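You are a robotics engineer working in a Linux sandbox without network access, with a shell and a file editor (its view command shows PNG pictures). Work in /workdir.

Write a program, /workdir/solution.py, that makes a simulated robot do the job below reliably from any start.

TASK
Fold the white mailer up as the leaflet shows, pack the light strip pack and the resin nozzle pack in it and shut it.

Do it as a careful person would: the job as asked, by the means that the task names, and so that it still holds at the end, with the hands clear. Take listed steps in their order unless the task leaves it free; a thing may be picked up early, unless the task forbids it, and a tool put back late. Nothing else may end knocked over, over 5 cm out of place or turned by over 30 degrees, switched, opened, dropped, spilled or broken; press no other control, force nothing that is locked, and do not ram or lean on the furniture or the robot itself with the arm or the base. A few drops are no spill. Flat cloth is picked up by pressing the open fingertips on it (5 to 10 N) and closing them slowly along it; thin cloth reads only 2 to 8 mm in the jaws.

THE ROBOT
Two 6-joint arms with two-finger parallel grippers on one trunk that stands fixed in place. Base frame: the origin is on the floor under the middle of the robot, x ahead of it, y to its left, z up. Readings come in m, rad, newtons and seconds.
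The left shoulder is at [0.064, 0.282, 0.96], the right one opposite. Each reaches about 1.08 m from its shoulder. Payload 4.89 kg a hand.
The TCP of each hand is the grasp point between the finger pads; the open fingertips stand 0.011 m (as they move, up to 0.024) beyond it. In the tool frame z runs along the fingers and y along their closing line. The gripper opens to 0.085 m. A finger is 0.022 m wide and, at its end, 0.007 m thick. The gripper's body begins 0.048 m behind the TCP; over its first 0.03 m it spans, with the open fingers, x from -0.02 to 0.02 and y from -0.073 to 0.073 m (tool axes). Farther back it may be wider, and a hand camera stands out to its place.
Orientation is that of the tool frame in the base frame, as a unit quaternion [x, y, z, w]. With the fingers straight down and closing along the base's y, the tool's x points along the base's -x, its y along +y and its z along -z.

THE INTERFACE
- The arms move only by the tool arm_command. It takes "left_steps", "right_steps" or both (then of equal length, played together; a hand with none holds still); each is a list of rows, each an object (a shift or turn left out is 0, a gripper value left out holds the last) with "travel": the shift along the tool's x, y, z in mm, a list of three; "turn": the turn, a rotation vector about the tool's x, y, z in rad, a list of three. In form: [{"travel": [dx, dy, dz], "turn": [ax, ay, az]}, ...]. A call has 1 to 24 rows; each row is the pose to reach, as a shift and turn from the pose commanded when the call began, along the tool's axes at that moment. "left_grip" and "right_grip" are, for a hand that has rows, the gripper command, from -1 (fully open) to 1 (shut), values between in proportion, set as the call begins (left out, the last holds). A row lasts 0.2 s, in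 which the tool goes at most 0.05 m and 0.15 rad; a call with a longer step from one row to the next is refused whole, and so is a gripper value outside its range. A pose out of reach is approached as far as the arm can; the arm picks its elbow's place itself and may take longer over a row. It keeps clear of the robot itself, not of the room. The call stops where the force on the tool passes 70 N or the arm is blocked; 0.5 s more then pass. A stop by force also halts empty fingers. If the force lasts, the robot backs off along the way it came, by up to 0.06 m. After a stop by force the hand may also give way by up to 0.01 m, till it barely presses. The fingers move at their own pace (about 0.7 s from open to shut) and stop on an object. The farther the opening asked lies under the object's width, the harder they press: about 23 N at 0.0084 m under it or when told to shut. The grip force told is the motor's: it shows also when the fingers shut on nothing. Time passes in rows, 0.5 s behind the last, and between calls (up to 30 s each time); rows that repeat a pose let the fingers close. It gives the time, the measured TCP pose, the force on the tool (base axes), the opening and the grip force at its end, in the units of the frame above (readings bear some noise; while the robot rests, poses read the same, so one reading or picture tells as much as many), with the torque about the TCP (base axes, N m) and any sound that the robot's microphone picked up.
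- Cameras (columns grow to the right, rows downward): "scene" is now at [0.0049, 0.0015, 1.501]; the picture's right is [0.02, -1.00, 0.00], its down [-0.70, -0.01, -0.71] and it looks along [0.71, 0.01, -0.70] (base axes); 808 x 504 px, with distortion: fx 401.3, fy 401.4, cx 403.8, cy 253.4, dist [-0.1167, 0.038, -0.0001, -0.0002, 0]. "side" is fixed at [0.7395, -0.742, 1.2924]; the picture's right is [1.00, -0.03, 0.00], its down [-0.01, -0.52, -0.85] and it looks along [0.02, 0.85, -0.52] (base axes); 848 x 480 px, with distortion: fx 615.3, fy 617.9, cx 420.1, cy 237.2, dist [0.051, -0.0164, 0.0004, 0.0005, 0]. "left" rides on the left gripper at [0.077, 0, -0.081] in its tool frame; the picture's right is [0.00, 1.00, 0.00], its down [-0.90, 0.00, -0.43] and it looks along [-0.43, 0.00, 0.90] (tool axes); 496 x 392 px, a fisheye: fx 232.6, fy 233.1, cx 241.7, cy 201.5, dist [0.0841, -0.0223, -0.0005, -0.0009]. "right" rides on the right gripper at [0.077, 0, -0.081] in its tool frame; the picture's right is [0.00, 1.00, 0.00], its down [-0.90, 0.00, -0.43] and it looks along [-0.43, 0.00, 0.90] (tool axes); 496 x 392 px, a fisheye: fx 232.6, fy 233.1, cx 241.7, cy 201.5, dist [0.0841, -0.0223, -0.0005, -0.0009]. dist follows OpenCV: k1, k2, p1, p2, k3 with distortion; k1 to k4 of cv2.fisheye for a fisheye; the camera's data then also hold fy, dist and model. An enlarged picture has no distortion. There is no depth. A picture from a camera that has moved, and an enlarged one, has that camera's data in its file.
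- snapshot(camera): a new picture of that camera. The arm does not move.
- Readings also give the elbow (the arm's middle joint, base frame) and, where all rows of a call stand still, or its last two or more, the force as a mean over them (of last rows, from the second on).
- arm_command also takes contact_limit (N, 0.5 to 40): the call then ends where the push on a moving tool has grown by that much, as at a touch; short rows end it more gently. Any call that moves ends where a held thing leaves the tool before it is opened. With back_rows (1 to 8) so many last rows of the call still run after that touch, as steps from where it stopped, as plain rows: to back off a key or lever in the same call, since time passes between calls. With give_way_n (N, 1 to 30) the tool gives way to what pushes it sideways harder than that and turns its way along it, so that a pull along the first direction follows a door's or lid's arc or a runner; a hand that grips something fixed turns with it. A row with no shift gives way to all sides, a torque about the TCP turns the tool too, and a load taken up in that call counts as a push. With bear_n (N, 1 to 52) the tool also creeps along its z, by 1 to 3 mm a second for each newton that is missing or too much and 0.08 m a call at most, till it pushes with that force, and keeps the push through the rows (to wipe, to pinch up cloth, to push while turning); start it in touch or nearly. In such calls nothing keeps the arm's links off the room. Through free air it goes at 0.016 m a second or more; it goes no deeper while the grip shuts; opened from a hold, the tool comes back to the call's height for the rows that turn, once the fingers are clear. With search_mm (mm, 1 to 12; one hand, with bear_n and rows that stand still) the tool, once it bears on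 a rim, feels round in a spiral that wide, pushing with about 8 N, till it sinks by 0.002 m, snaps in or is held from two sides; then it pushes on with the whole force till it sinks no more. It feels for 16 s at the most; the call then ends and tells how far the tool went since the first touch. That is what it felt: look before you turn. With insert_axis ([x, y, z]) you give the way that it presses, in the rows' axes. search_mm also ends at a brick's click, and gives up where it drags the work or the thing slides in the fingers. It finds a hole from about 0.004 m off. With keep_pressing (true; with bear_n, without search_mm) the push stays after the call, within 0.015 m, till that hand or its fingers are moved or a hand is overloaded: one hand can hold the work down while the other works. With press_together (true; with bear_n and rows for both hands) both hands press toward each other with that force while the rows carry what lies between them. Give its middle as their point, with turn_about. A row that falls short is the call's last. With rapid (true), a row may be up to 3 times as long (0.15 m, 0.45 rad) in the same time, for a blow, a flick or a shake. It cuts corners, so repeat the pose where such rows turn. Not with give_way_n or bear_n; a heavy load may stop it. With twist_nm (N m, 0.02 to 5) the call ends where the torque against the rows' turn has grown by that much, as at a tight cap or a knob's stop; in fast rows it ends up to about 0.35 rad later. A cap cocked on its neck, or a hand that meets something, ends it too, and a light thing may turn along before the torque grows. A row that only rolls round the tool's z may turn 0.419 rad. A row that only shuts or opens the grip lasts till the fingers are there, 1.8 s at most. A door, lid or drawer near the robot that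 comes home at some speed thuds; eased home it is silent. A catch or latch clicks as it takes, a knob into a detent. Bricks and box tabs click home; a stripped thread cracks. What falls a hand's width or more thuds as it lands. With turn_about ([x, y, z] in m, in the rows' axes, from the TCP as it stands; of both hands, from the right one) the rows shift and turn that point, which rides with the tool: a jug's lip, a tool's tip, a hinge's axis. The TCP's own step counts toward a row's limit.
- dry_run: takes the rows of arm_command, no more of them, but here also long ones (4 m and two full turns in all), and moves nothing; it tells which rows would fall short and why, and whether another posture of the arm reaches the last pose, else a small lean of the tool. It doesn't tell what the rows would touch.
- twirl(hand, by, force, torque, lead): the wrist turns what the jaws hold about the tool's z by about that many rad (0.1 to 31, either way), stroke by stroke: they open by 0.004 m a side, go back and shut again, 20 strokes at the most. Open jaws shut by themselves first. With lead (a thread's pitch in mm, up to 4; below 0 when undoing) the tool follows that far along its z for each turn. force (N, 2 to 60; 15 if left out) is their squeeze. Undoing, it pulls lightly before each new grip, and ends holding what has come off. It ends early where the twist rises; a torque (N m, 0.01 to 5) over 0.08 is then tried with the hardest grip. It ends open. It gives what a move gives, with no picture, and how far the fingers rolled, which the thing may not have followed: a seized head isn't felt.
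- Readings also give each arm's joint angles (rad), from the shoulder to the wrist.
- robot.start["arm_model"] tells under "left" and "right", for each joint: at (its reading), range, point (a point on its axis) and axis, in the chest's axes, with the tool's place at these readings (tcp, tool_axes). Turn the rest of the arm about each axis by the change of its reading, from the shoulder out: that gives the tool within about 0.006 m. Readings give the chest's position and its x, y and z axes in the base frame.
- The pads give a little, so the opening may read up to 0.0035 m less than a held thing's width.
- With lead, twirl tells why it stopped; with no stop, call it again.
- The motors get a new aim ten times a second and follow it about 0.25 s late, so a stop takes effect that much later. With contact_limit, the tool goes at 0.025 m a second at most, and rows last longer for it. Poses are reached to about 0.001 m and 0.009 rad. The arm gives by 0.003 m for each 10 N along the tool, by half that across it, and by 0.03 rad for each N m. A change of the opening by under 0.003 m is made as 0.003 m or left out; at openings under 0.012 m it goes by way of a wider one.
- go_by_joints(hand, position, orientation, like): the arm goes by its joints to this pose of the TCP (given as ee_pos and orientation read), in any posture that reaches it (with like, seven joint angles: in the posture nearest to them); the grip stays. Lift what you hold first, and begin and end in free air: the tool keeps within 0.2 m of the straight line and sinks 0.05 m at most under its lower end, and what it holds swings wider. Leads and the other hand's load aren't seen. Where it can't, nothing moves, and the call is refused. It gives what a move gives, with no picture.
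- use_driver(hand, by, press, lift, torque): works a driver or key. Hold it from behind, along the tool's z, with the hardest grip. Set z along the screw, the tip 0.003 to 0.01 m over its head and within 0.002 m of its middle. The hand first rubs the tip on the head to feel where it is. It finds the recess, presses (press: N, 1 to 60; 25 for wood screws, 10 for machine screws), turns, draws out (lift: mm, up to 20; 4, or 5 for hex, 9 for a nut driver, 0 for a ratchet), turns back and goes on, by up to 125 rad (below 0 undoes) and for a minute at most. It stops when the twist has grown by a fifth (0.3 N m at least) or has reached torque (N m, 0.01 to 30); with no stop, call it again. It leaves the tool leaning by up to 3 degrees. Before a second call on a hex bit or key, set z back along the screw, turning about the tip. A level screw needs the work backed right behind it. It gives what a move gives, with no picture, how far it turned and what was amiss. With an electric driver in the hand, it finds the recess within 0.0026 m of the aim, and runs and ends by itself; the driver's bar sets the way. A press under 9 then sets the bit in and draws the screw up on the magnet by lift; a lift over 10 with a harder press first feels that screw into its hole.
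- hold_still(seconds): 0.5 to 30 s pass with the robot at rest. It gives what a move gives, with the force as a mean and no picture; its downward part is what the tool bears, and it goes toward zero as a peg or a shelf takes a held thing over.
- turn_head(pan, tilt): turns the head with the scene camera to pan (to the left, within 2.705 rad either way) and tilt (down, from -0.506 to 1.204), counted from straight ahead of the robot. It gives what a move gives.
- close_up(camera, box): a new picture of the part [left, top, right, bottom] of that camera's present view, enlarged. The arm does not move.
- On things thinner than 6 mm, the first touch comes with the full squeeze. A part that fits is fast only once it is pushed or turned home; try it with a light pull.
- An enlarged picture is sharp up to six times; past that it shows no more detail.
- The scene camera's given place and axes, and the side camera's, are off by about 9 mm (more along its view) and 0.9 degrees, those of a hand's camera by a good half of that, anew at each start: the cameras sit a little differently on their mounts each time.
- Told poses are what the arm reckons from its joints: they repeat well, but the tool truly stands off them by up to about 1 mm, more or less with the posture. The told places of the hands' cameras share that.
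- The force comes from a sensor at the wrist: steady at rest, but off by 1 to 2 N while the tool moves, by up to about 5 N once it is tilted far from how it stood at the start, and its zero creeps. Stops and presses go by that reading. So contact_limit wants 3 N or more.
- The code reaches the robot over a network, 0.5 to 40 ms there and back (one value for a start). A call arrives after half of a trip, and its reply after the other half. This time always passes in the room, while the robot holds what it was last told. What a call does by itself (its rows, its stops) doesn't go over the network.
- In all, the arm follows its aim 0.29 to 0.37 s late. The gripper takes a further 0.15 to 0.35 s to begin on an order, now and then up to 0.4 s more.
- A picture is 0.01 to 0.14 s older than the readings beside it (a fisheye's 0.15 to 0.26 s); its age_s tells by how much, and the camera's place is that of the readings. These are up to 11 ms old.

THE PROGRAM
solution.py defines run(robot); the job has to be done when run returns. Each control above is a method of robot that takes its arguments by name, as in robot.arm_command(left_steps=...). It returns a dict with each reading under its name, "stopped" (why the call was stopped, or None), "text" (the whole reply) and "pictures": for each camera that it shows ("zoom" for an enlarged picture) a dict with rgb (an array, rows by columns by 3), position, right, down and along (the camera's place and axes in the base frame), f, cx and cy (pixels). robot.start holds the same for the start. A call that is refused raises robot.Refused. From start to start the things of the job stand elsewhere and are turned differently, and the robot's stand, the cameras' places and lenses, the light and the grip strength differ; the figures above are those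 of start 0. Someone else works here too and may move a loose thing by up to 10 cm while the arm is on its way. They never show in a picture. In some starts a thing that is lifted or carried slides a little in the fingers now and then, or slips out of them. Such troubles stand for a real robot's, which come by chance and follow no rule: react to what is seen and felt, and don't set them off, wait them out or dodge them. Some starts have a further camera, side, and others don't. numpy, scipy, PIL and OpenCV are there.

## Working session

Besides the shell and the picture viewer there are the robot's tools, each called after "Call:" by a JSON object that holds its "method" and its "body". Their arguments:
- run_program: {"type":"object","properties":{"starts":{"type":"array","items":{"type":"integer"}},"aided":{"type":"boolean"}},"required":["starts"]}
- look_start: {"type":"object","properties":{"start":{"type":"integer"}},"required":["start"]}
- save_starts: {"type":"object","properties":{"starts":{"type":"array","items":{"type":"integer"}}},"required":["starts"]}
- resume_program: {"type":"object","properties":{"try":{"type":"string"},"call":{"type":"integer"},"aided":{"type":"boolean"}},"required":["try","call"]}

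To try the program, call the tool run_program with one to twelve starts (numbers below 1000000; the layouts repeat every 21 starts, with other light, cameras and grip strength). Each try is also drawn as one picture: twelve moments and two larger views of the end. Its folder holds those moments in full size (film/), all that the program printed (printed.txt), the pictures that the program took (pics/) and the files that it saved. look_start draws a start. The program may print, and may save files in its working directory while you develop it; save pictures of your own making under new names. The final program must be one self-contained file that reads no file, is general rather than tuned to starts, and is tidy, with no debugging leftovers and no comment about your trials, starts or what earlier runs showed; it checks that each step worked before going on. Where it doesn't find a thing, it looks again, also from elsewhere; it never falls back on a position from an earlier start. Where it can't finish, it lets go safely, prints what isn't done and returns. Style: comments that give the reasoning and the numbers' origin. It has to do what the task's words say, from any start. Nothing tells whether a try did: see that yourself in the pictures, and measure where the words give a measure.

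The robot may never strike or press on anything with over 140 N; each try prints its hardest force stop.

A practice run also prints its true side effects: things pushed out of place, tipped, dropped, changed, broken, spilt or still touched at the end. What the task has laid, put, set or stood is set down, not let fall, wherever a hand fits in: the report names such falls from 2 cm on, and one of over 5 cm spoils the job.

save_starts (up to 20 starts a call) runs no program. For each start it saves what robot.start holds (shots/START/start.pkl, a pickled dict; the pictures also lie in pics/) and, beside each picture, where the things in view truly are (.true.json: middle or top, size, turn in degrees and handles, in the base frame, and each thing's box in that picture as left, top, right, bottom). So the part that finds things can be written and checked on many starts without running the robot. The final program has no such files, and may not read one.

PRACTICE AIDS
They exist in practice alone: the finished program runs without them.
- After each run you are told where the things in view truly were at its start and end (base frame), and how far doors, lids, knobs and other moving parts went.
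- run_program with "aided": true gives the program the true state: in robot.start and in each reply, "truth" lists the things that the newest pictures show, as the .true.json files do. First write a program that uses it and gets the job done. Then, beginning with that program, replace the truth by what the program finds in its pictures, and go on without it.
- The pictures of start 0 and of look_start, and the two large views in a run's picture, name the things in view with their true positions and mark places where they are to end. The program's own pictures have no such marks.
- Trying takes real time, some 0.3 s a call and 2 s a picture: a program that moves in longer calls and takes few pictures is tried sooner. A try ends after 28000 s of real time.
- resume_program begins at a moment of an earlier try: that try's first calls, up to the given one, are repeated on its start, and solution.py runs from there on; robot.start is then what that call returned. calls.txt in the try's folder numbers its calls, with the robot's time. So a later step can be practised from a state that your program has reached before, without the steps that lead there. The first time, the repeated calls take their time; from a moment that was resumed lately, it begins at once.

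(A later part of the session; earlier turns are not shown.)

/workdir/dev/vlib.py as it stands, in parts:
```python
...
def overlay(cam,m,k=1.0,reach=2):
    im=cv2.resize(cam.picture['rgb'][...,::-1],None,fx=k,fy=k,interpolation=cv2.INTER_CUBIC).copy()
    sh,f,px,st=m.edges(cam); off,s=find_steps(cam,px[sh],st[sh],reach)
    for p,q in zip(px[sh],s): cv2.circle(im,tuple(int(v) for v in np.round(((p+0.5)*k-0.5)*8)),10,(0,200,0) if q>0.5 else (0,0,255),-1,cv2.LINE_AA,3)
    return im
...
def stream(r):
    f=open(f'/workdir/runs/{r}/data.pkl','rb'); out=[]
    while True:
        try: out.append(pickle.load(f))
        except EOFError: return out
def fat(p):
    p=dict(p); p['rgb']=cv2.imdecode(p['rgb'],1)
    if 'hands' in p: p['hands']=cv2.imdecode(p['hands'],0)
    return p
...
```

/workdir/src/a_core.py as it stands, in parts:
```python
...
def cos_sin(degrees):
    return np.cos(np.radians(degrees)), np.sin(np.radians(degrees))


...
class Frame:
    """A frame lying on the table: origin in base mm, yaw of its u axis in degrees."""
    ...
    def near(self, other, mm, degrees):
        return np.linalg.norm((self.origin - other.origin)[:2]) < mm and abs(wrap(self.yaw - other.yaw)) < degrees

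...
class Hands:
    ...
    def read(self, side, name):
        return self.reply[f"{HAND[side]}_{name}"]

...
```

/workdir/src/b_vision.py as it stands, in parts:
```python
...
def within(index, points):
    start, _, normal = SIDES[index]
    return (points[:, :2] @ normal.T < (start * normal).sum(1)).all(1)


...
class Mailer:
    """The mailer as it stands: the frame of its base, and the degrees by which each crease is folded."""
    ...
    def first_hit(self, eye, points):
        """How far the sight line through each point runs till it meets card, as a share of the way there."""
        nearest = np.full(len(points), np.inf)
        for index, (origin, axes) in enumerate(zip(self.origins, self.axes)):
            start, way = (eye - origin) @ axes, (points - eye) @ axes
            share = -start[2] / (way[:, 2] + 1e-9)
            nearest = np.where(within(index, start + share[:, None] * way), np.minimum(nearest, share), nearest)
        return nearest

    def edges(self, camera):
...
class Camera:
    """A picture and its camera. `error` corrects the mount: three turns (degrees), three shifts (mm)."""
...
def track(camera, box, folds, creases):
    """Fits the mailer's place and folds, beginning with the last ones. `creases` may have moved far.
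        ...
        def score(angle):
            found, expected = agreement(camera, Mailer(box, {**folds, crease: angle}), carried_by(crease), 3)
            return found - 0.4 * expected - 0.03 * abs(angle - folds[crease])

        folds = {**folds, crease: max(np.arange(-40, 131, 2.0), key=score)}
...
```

```bash
cd /workdir && tail -12 runs/055_start17/calls.log | cut -c1-260; sed -n '/^#42[2-9]/p' runs/055_start17/calls.log | cut -c1-200; python3 - <<'EOF'
exec(open('/workdir/dev/vlib.py').read())
ims=[]
for kind,d in stream('055_start17'):
    if kind=='look':
        if d['n'] in (272,346,439,450,488,500):
            cam=Camera(fat(d['pic']),d['error']); A=dict(d['folds'])
            sh,b,f=track(cam,Frame(*d['box']),A,d['creases']); im=overlay(cam,Mailer(b,f)); im[cam.picture['hands']>0]//=2; ims.append(cv2.resize(im,None,fx=0.8,fy=0.8,interpolation=cv2.INTER_AREA))
cv2.imwrite('/tmp/s1.png',np.vstack([np.hstack(ims[:3]),np.hstack(ims[3:])]))
EOF
```

```text
#484 t=921.1 [1] n=6 {} {} e=[[0.4, 1.5, 0.4]] F=[[-0.0, -1.0, 1.0], [1.0, -1.0, 1.0]] | 
#486 t=926.1 [1, -1] n=13 {} {} e=[[-1.0, 2.1, 0.5], [0.5, -1.0, -0.5]] F=[[-0.0, -1.0, 1.0], [1.0, -0.0, 1.0]] | 
#487 t=931.0 [1] n=17 {1: 50} {} e=[[0.1, 1.1, -0.5]] F=[[-0.0, -1.0, 0.0], [1.0, -1.0, 1.0]] | 
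#493 t=937.5 [1] n=4 {} {} e=[[0.3, 1.5, 9.5]] F=[[-3.0, -2.0, 18.0], [1.0, -0.0, 1.0]] | 
#494 t=938.7 [1] n=7 {} {'contact_limit': 6} e=[[0.5, 1.6, 0.0]] F=[[-2.0, -1.0, 4.0], [1.0, 0.0, 0.0]] | stopped in row 3 (right hand): the force on the tool changed by as much as was asked; the commanded pose now lies on the row's line, as far along as the t
#495 t=941.1 [1] n=9 {} {'bear_n': 14, 'keep_pressing': True} e=[[0.5, 1.4, 0.0]] F=[[-3.0, -1.0, 13.0], [1.0, -0.0, 1.0]] | 
#496 t=945.8 [1] n=20 {} {'bear_n': 14} e=[[3.7, 1.1, 0.0]] F=[[5.0, -2.0, 13.0], [1.0, -0.0, 1.0]] | 
#497 t=947.4 [1] n=5 {} {} e=[[0.2, 0.5, -7.7]] F=[[0.0, -1.0, -0.0], [1.0, 0.0, 1.0]] | 
#498 t=948.4 [1] n=2 {} {} e=[[-0.2, 0.2, -0.5]] F=[[-1.0, -1.0, -0.0], [1.0, -0.0, 1.0]] | 
#499 t=952.0 [1] n=15 {} {} e=[[-1.6, 1.1, 1.7]] F=[[-0.0, -1.0, 0.0], [1.0, -0.0, 0.0]] | 
#505 t=961.5 [-1] n=16 {-1: 70} {} e=[[1.5, -0.2, 0.7]] F=[[-1.0, -1.0, 0.0], [1.0, -1.0, 1.0]] | 
#506 t=963.5 [-1] n=7 {} {'contact_limit': 6} e=[[1.6, -0.6, 3.2]] F=[[-1.0, -1.0, -0.0], [1.0, -0.0, 5.0]] | 
#424 t=788.1 [-1] n=15 {-1: 70} {} e=[[-1.3, -2.0, 1.3]] F=[[-0.0, -1.0, 1.0], [1.0, -1.0, 1.0]] | 
#425 t=789.5 [-1] n=4 {} {} e=[[-0.8, -1.2, 2.2]] F=[[-0.0, -1.0, 1.0], [1.0, 0.0, 2.0]] | 
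#426 t=792.2 [-1] n=6 {-1: 0} {} e=[[-0.7, -1.1, 1.8]] F=[[-0.0, -1.0, 1.0], [1.0, -0.0, 1.0]] | 
#427 t=793.6 [-1] n=4 {} {} e=[[-0.7, -1.2, 1.9]] F=[[0.0, -1.0, 1.0], [2.0, -0.0, 1.0]] | 
#428 t=795.6 [-1] n=7 {} {'bear_n': 12, 'keep_pressing': True} e=[[-0.2, -1.2, 0.0]] F=[[-0.0, -1.0, 1.0], [1.0, 1.0, 11.0]] | 
```

View /tmp/s1.png

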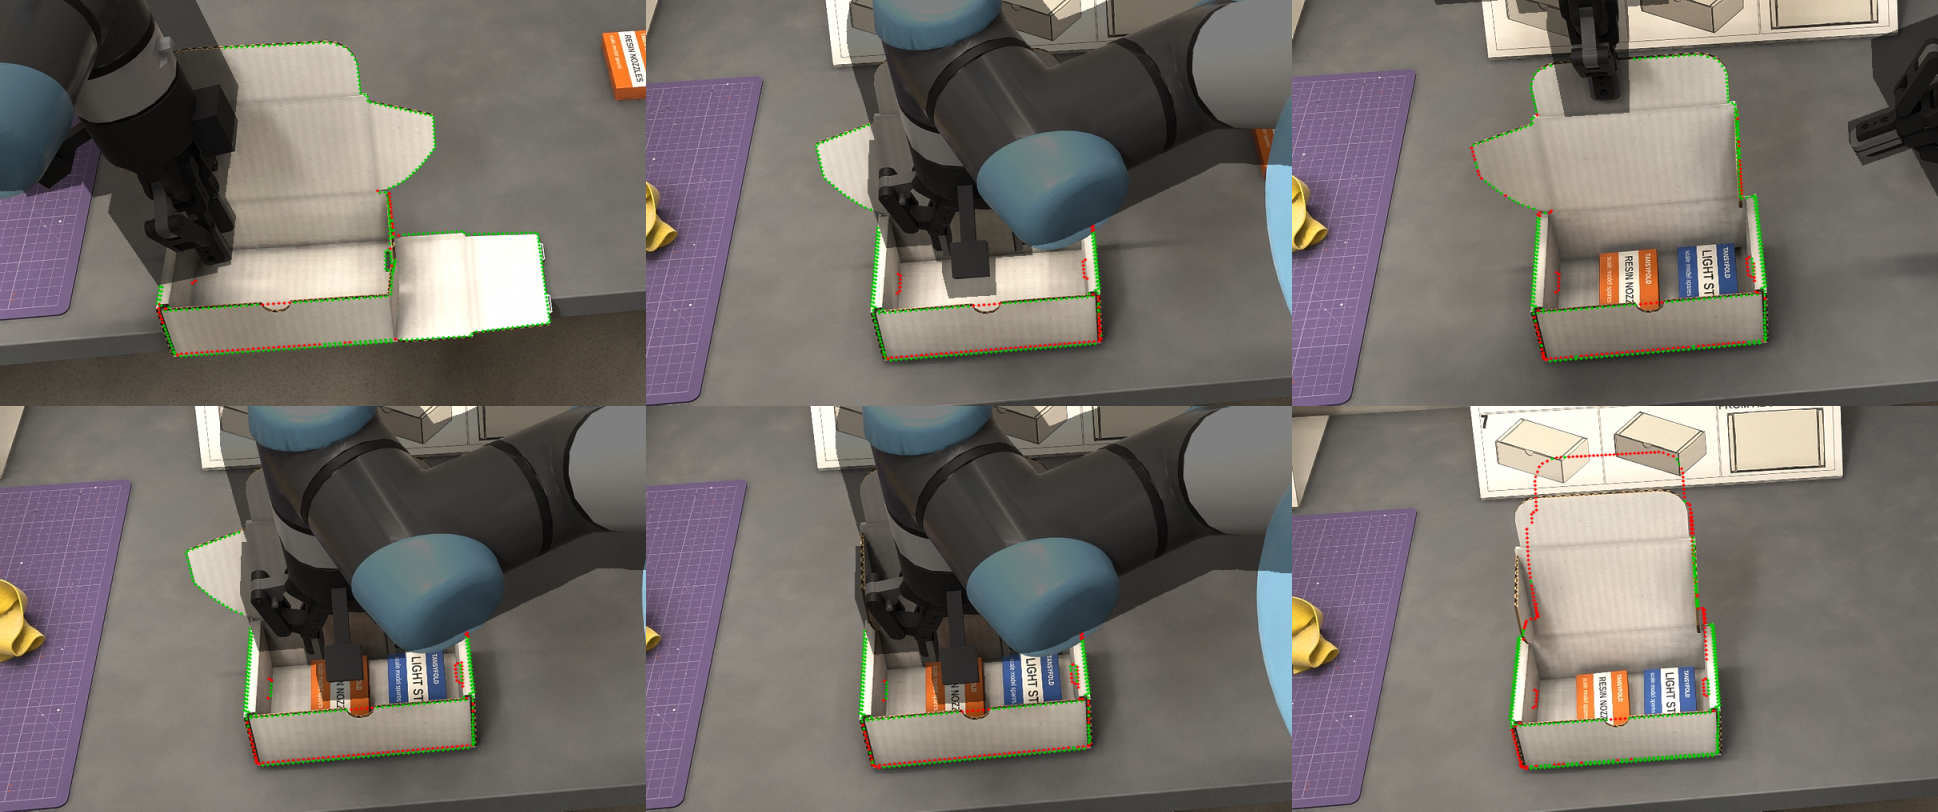

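```bash
cd /workdir && python3 - <<'EOF'
p='/workdir/src/b_vision.py'; s=open(p).read()
s=s.replace('''            share = -start[2] / (way[:, 2] + 1e-9)
''','''            share = -start[2] / (way[:, 2] + 1e-9)
            # A point that lies buried in this panel is hidden as well.
            share[(np.abs(start[2] + way[:, 2]) < 1) & within(index, start + way)] = 0.998
''')
s=s.replace('''            return found - 0.4 * expected - 0.03 * abs(angle - folds[crease])
''','''            # Without clear evidence, as behind a hand, the crease stays where it was expected.
            return found - 0.4 * expected - np.interp(abs(angle - folds[crease]), (0, 10, 25, 170), (0, 0.3, 5, 8))
''')
open(p,'w').write(s)
EOF
cat > dev/reg.py <<'EOF'
"""offline regression of track() on saved looks"""
exec(open('/workdir/dev/vlib.py').read())
SH={'front wall':'front','back wall':'back','lid':'lid','tuck flap':'tuck'}
for s_ in ('right ','left '):
    for a_,b_ in (('front ear','front ear'),('back ear','back ear'),('lid wing','wing'),('outer wall','wall'),('wall top','top'),('inner wall','inner')): SH[s_+a_]=s_+b_
rng=np.random.default_rng(0)
for run in sys.argv[2:]:
    out=[]; bad=[]; last=None
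    for kind,d in stream(run):
        if kind!='look': continue
        key=(tuple(d['box'][0]),tuple(d['folds'].values()))
        if key==last: continue
        last=key
        cam=Camera(fat(d['pic']),d['error']); A=dict(d['folds']); T={SH[t['name'][13:]]:t['now'] for t in d['truth'] if 'now' in t and t['name'][13:] in SH}
        for k in A:
            if k not in d['creases'] and abs(A[k]-T.get(k,A[k]))>9: A[k]=T[k]
        sh,b,f=track(cam,Frame(*d['box']),A,d['creases'])
        err=' '.join(f'{k}:{f[k]:.0f}/{T[k]:.0f}' for k in d['creases'] if k in T and abs(f[k]-T[k])>4)
        out.append(f"{d['n']}:{sh:.2f}{' ['+err+']' if err else ''}")
        if sys.argv[1]=='shift':
            w=[]
            for i in range(4):
                a=rng.uniform(0,360); r=rng.uniform(15,100)
                s2,b2,_=track(cam,Frame(b.origin+[*(r*np.array(cos_sin(a))),0],b.yaw+rng.uniform(-10,10)),f,[])
                if not b2.near(b,3,2): w.append(s2)
            if w: out[-1]+='(%.2f)'%max(w)
    print(run,' '.join(out))
EOF
time python3 dev/reg.py shift 055_start17 & python3 dev/reg.py no 048_start17 048_start12; wait
```

```text
055_start17 183:0.95(0.39) 185:0.95(0.35) 189:0.95(0.30) 199:0.96(0.10) 235:0.87(0.35) 236:0.87(0.21) 239:0.92(0.18) 249:0.93(0.06) 251:0.92(0.22) 260:0.93(0.21) 262:0.91(0.33) 270:0.92(0.20) 272:0.88(0.22) 276:0.89(0.31) 285:0.91(0.19) 311:0.87(0.07) 312:0.87(0.35) 315:0.79(0.41) 329:0.90(0.17) 331:0.80(0.32) 344:0.89(0.14) 346:0.80(0.14) 358:0.89(0.16) 377:0.89(0.34) 386:0.90(0.21) 388:0.89(0.21) 412:0.89(0.28) 421:0.91(0.26) 423:0.90(0.24) 429:0.84(0.13) 439:0.78(0.21) 447:0.83(0.32) 450:0.84(0.20) 462:0.83(0.33) 472:0.83(0.24) 481:0.82(0.28) 485:0.82(0.32) 488:0.77(0.35) 500:0.54(0.17)
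048_start17 15:0.94 17:0.99 33:0.99 37:0.90 47:0.99 51:0.85 59:0.99 71:0.99 72:0.99 74:0.99 78:0.99 93:0.90 104:0.80 106:0.79 113:0.97 124:0.94 129:0.94 133:0.94 142:0.95 [right back ear:93/86] 151:0.93 [right front ear:90/85] 157:0.94 161:0.93 170:0.95 179:0.94 183:0.95 185:0.95 189:0.93 199:0.96 212:0.84 253:0.61 [left front ear:90/86 left back ear:90/85 left top:25/40 left inner:87/71] 260:0.94 262:0.75 274:0.97 276:0.78 288:0.90 290:0.83 294:0.79 303:0.69 345:0.53 [left front ear:104/86 left back ear:90/85 left wall:91/41 left top:24/38 left inner:90/68]
048_start12 15:0.98 17:0.98 33:0.98 38:0.95 48:0.99 68:0.99 72:0.93 82:0.99 86:0.85 94:0.99 106:0.99 107:0.99 109:0.99 113:0.99 128:0.92 139:0.89 141:0.91 148:0.94 159:0.89 164:0.90 168:0.89 177:0.84 [right back ear:95/87] 186:0.90 192:0.91 196:0.91 205:0.94 214:0.93 218:0.94 220:0.95 224:0.92 234:0.95 248:0.82 290:0.67 [left front ear:90/84 left back ear:90/86 left top:23/40 left inner:87/70] 297:0.96 299:0.78 311:0.94 313:0.75 325:0.96 327:0.95 331:0.93 339:0.84 401:0.88 [left front ear:90/84 left back ear:90/86 left wall:96/44 left top:98/40 left inner:90/70]
real	0m32.822s
user	0m32.475s
sys	0m0.110s
```

```bash
cd /workdir && ls && wc -l src/*.py
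```

```text
dev
pics
runs
shots
solution.py
src
start0
  209 src/a_core.py
  419 src/b_vision.py
  388 src/c_bench.py
  458 src/d_job.py
 1474 total
```

```bash
cd /workdir && cat src/a_core.py
```

```text
import re
from contextlib import suppress
from functools import partial

import cv2
import numpy as np
from scipy.optimize import least_squares
from scipy.spatial import cKDTree
from scipy.spatial.transform import Rotation

U, V, Z = np.eye(3)
RIGHT, LEFT = 1, -1
HAND = {RIGHT: "right", LEFT: "left"}
CARD = 2.8


class Trouble(Exception):
    """A step did not work and cannot be put right."""


def unit(v):
    return np.asarray(v, float) / (np.linalg.norm(v) + 1e-12)


def turn(axis, degrees):
    return Rotation.from_rotvec(unit(axis) * np.radians(degrees)).as_matrix()


def rotvec(matrix):
    return Rotation.from_matrix(matrix).as_rotvec()


def cos_sin(degrees):
    return np.cos(np.radians(degrees)), np.sin(np.radians(degrees))


def wrap(degrees, period=360):
    return (degrees + period / 2) % period - period / 2


def between(a, b, t):
    """The pose a fraction t of the way from pose a to pose b."""
    swing = Rotation.from_rotvec(rotvec(a[1].T @ b[1]) * t).as_matrix()
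    return a[0] + (b[0] - a[0]) * t, a[1] @ swing


class Frame:
    """A frame lying on the table: origin in base mm, yaw of its u axis in degrees."""

    def __init__(self, origin, yaw):
        self.origin = np.array(origin, float)
        self.yaw = yaw
        self.axes = turn(Z, yaw)

    def point(self, local):
        return self.origin + np.asarray(local, float) @ self.axes.T

    def local(self, point):
        return (np.asarray(point, float) - self.origin) @ self.axes

    def near(self, other, mm, degrees):
        return np.linalg.norm((self.origin - other.origin)[:2]) < mm and abs(wrap(self.yaw - other.yaw)) < degrees

    def pose(self, local, side):
        """Poses are written for the right hand; the left hand gets their mirror image."""
        mirror = np.diag([side, 1, 1])
        return self.point(mirror @ local[0]), self.axes @ mirror @ local[1] @ np.diag([1, side, 1])

    def local_pose(self, pose, side):
        mirror = np.diag([side, 1, 1])
        return mirror @ self.local(pose[0]), mirror @ self.axes.T @ pose[1] @ np.diag([1, side, 1])


def attitude(out=0, back=0, spin=0):
    """Tool axes. At zero the fingers point down and close along u, the camera faces the robot.

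    The hand spins about the vertical (camera outward), then leans back (+v) and outward (+u).
    """
    return turn(V, out) @ turn(U, -back) @ turn(Z, spin) @ np.column_stack([-V, -U, -Z])


def tip_depth(opening):
    """How far the fingertips stand beyond the TCP; they swing on 57.5 mm links."""
    return np.sqrt(57.5 ** 2 - (opening / 2 - 5.6) ** 2) - 33.2


def tips_at(point, axes, opening=0, across=0):
    """The pose that puts the fingertips' middle (or a point `across` from it) at `point`."""
    return np.asarray(point, float) - axes @ [0, across, tip_depth(opening)], axes


def fingertip(opening):
    """Corners of the pad and its backing, measured from the middle between the fingertips.

    Shut, both fingers count as one; open, only the inboard finger does the work.
    """
    half = np.array([(i * x, opening / 2 + y, z) for i in (1, -1)
                     for x, y, z in ((11, 0, 0), (11, 6.5, 0), (7.5, 10, -6), (7.5, 12.5, -10))])
    return half if opening else np.vstack([half, half * [1, -1, 1]])


def touching(point, push, axes, opening=0):
    """The pose in which the fingertip, pushing along `push`, meets the card at `point`.

    `point` lies in the card's mid-plane. The leading corners are averaged softly, so that
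    the pose does not jump where one corner takes over from another.
    """
    corners = fingertip(opening) @ axes.T
    lead = corners @ push
    weights = np.exp((lead - lead.max()) / 2)
    contact = weights @ corners / weights.sum()
    return tips_at(point - contact - push * (lead.max() - contact @ push + CARD / 2), axes, opening)


class Hands:
    """Moves both hands through poses given in the base frame (mm)."""

    def __init__(self, robot):
        self.robot = robot
        self.reply = robot.start
        self.clicks = 0
        self.carrying = False
        self.aim = {side: self.pose(side) for side in HAND}

    def read(self, side, name):
        return self.reply[f"{HAND[side]}_{name}"]

    def pose(self, side):
        return (np.array(self.read(side, "ee_pos")) * 1000,
                Rotation.from_quat(self.read(side, "orientation")).as_matrix())

    def opening(self, side):
        return self.read(side, "grip_width") * 1000

    def force(self, side):
        return np.array(self.reply.get(f"{HAND[side]}_mean force", self.read(side, "ft_force")))

    def arm(self, side):
        """Points along the arm from the elbow to the flange, by the robot's model of its joints."""
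        model = self.robot.start["arm_model"][HAND[side]]
        origin, axes, joints = np.array(self.reply["chest position"]), np.eye(3), []
        for angle, at, point, axis in zip(self.read(side, "joint angles"), model["at"], model["point"], model["axis"]):
            joints.append(1000 * (origin + axes @ point))
            swing = turn(axis, np.degrees(angle - at))
            origin, axes = origin + axes @ (point - swing @ point), axes @ swing
        # The last two axes cross 100 mm behind the flange.
        joints.insert(6, joints[6] - 100 * self.pose(side)[1][:, 2])
        return np.vstack([np.linspace(a, b, 12) for a, b in zip(joints[3:], joints[4:])])

    def wait(self, seconds):
        self.reply = self.robot.hold_still(seconds=seconds)

    def call(self, rows, openings, options):
        """One arm_command. Returns why it stopped, or None."""
        arguments = dict(options)
        for side, poses in rows.items():
            origin, axes = self.aim[side]
            # While a hand bears down, the robot finds the height by itself.
            free = [1, 1, "bear_n" not in options]
            arguments[f"{HAND[side]}_steps"] = [
                {"travel": (axes.T @ ((p - origin) * free)).tolist(), "turn": rotvec(axes.T @ r).tolist()}
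                for p, r in poses]
            if side in openings:
                arguments[f"{HAND[side]}_grip"] = float(np.clip(1 - openings[side] / 42.5, -1, 1))
        self.reply = self.robot.arm_command(**arguments)
        self.clicks += len(re.findall("click", "".join(re.findall("heard:.*", self.reply["text"]))))
        why = self.reply["stopped"] or ("out of reach" if "out of reach" in self.reply["text"] else None)
        for side, poses in rows.items():
            if why and "row's line" in why:
                row = int(re.search(r"row (\d+)", why).group(1))
                a, b = ([self.aim[side]] + poses)[row - 1:row + 1]
                way = b[0] - a[0]
                along = (self.pose(side)[0] - a[0]) @ way / max(way @ way, 1e-9)
                self.aim[side] = a[0] + along * way, between(a, b, np.clip(along, 0, 1))[1]
            elif why:
                self.aim[side] = self.pose(side)
            elif "bear_n" in options:
                self.aim[side] = np.r_[poses[-1][0][:2], self.pose(side)[0][2]], poses[-1][1]
            else:
                self.aim[side] = poses[-1]
        return why

    def move(self, ways, openings=None, step=40, still=0, **options):
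        """Runs the hands through their waypoints together. True if a contact_limit ended it."""
        rows = {side: [] for side in ways}
        last = {side: self.aim[side] for side in ways}
        for i in range(max(map(len, ways.values()), default=0)):
            goal = {side: way[min(i, len(way) - 1)] for side, way in ways.items()}
            count = 1 + int(max(max(np.linalg.norm(goal[side][0] - last[side][0]) / step,
                                    np.linalg.norm(rotvec(last[side][1].T @ goal[side][1])) / 0.13)
                                for side in ways))
            for side in ways:
                rows[side] += [between(last[side], goal[side], (k + 1) / count) for k in range(count)]
            last = goal
        rows = {side: poses + poses[-1:] * still for side, poses in rows.items()}
        while any(rows.values()):
            why = self.call({side: poses[:24] for side, poses in rows.items()}, openings or {}, options)
            done = 24
            if why and "as much as was asked" in why:
                return True
            if why and "left the tool" in why and not self.carrying:
                # Letting go of card that was only pressed on is reported in this way, too.
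                done = int(re.search(r"row (\d+)", why).group(1))
                rest = {side: poses[done - 1:] for side, poses in rows.items()}
                return self.move(rest, openings, step + 1, **options)
            if why:
                raise Trouble(f"a hand was stopped ({why})")
            rows = {side: poses[done:] for side, poses in rows.items()}
        return False
```

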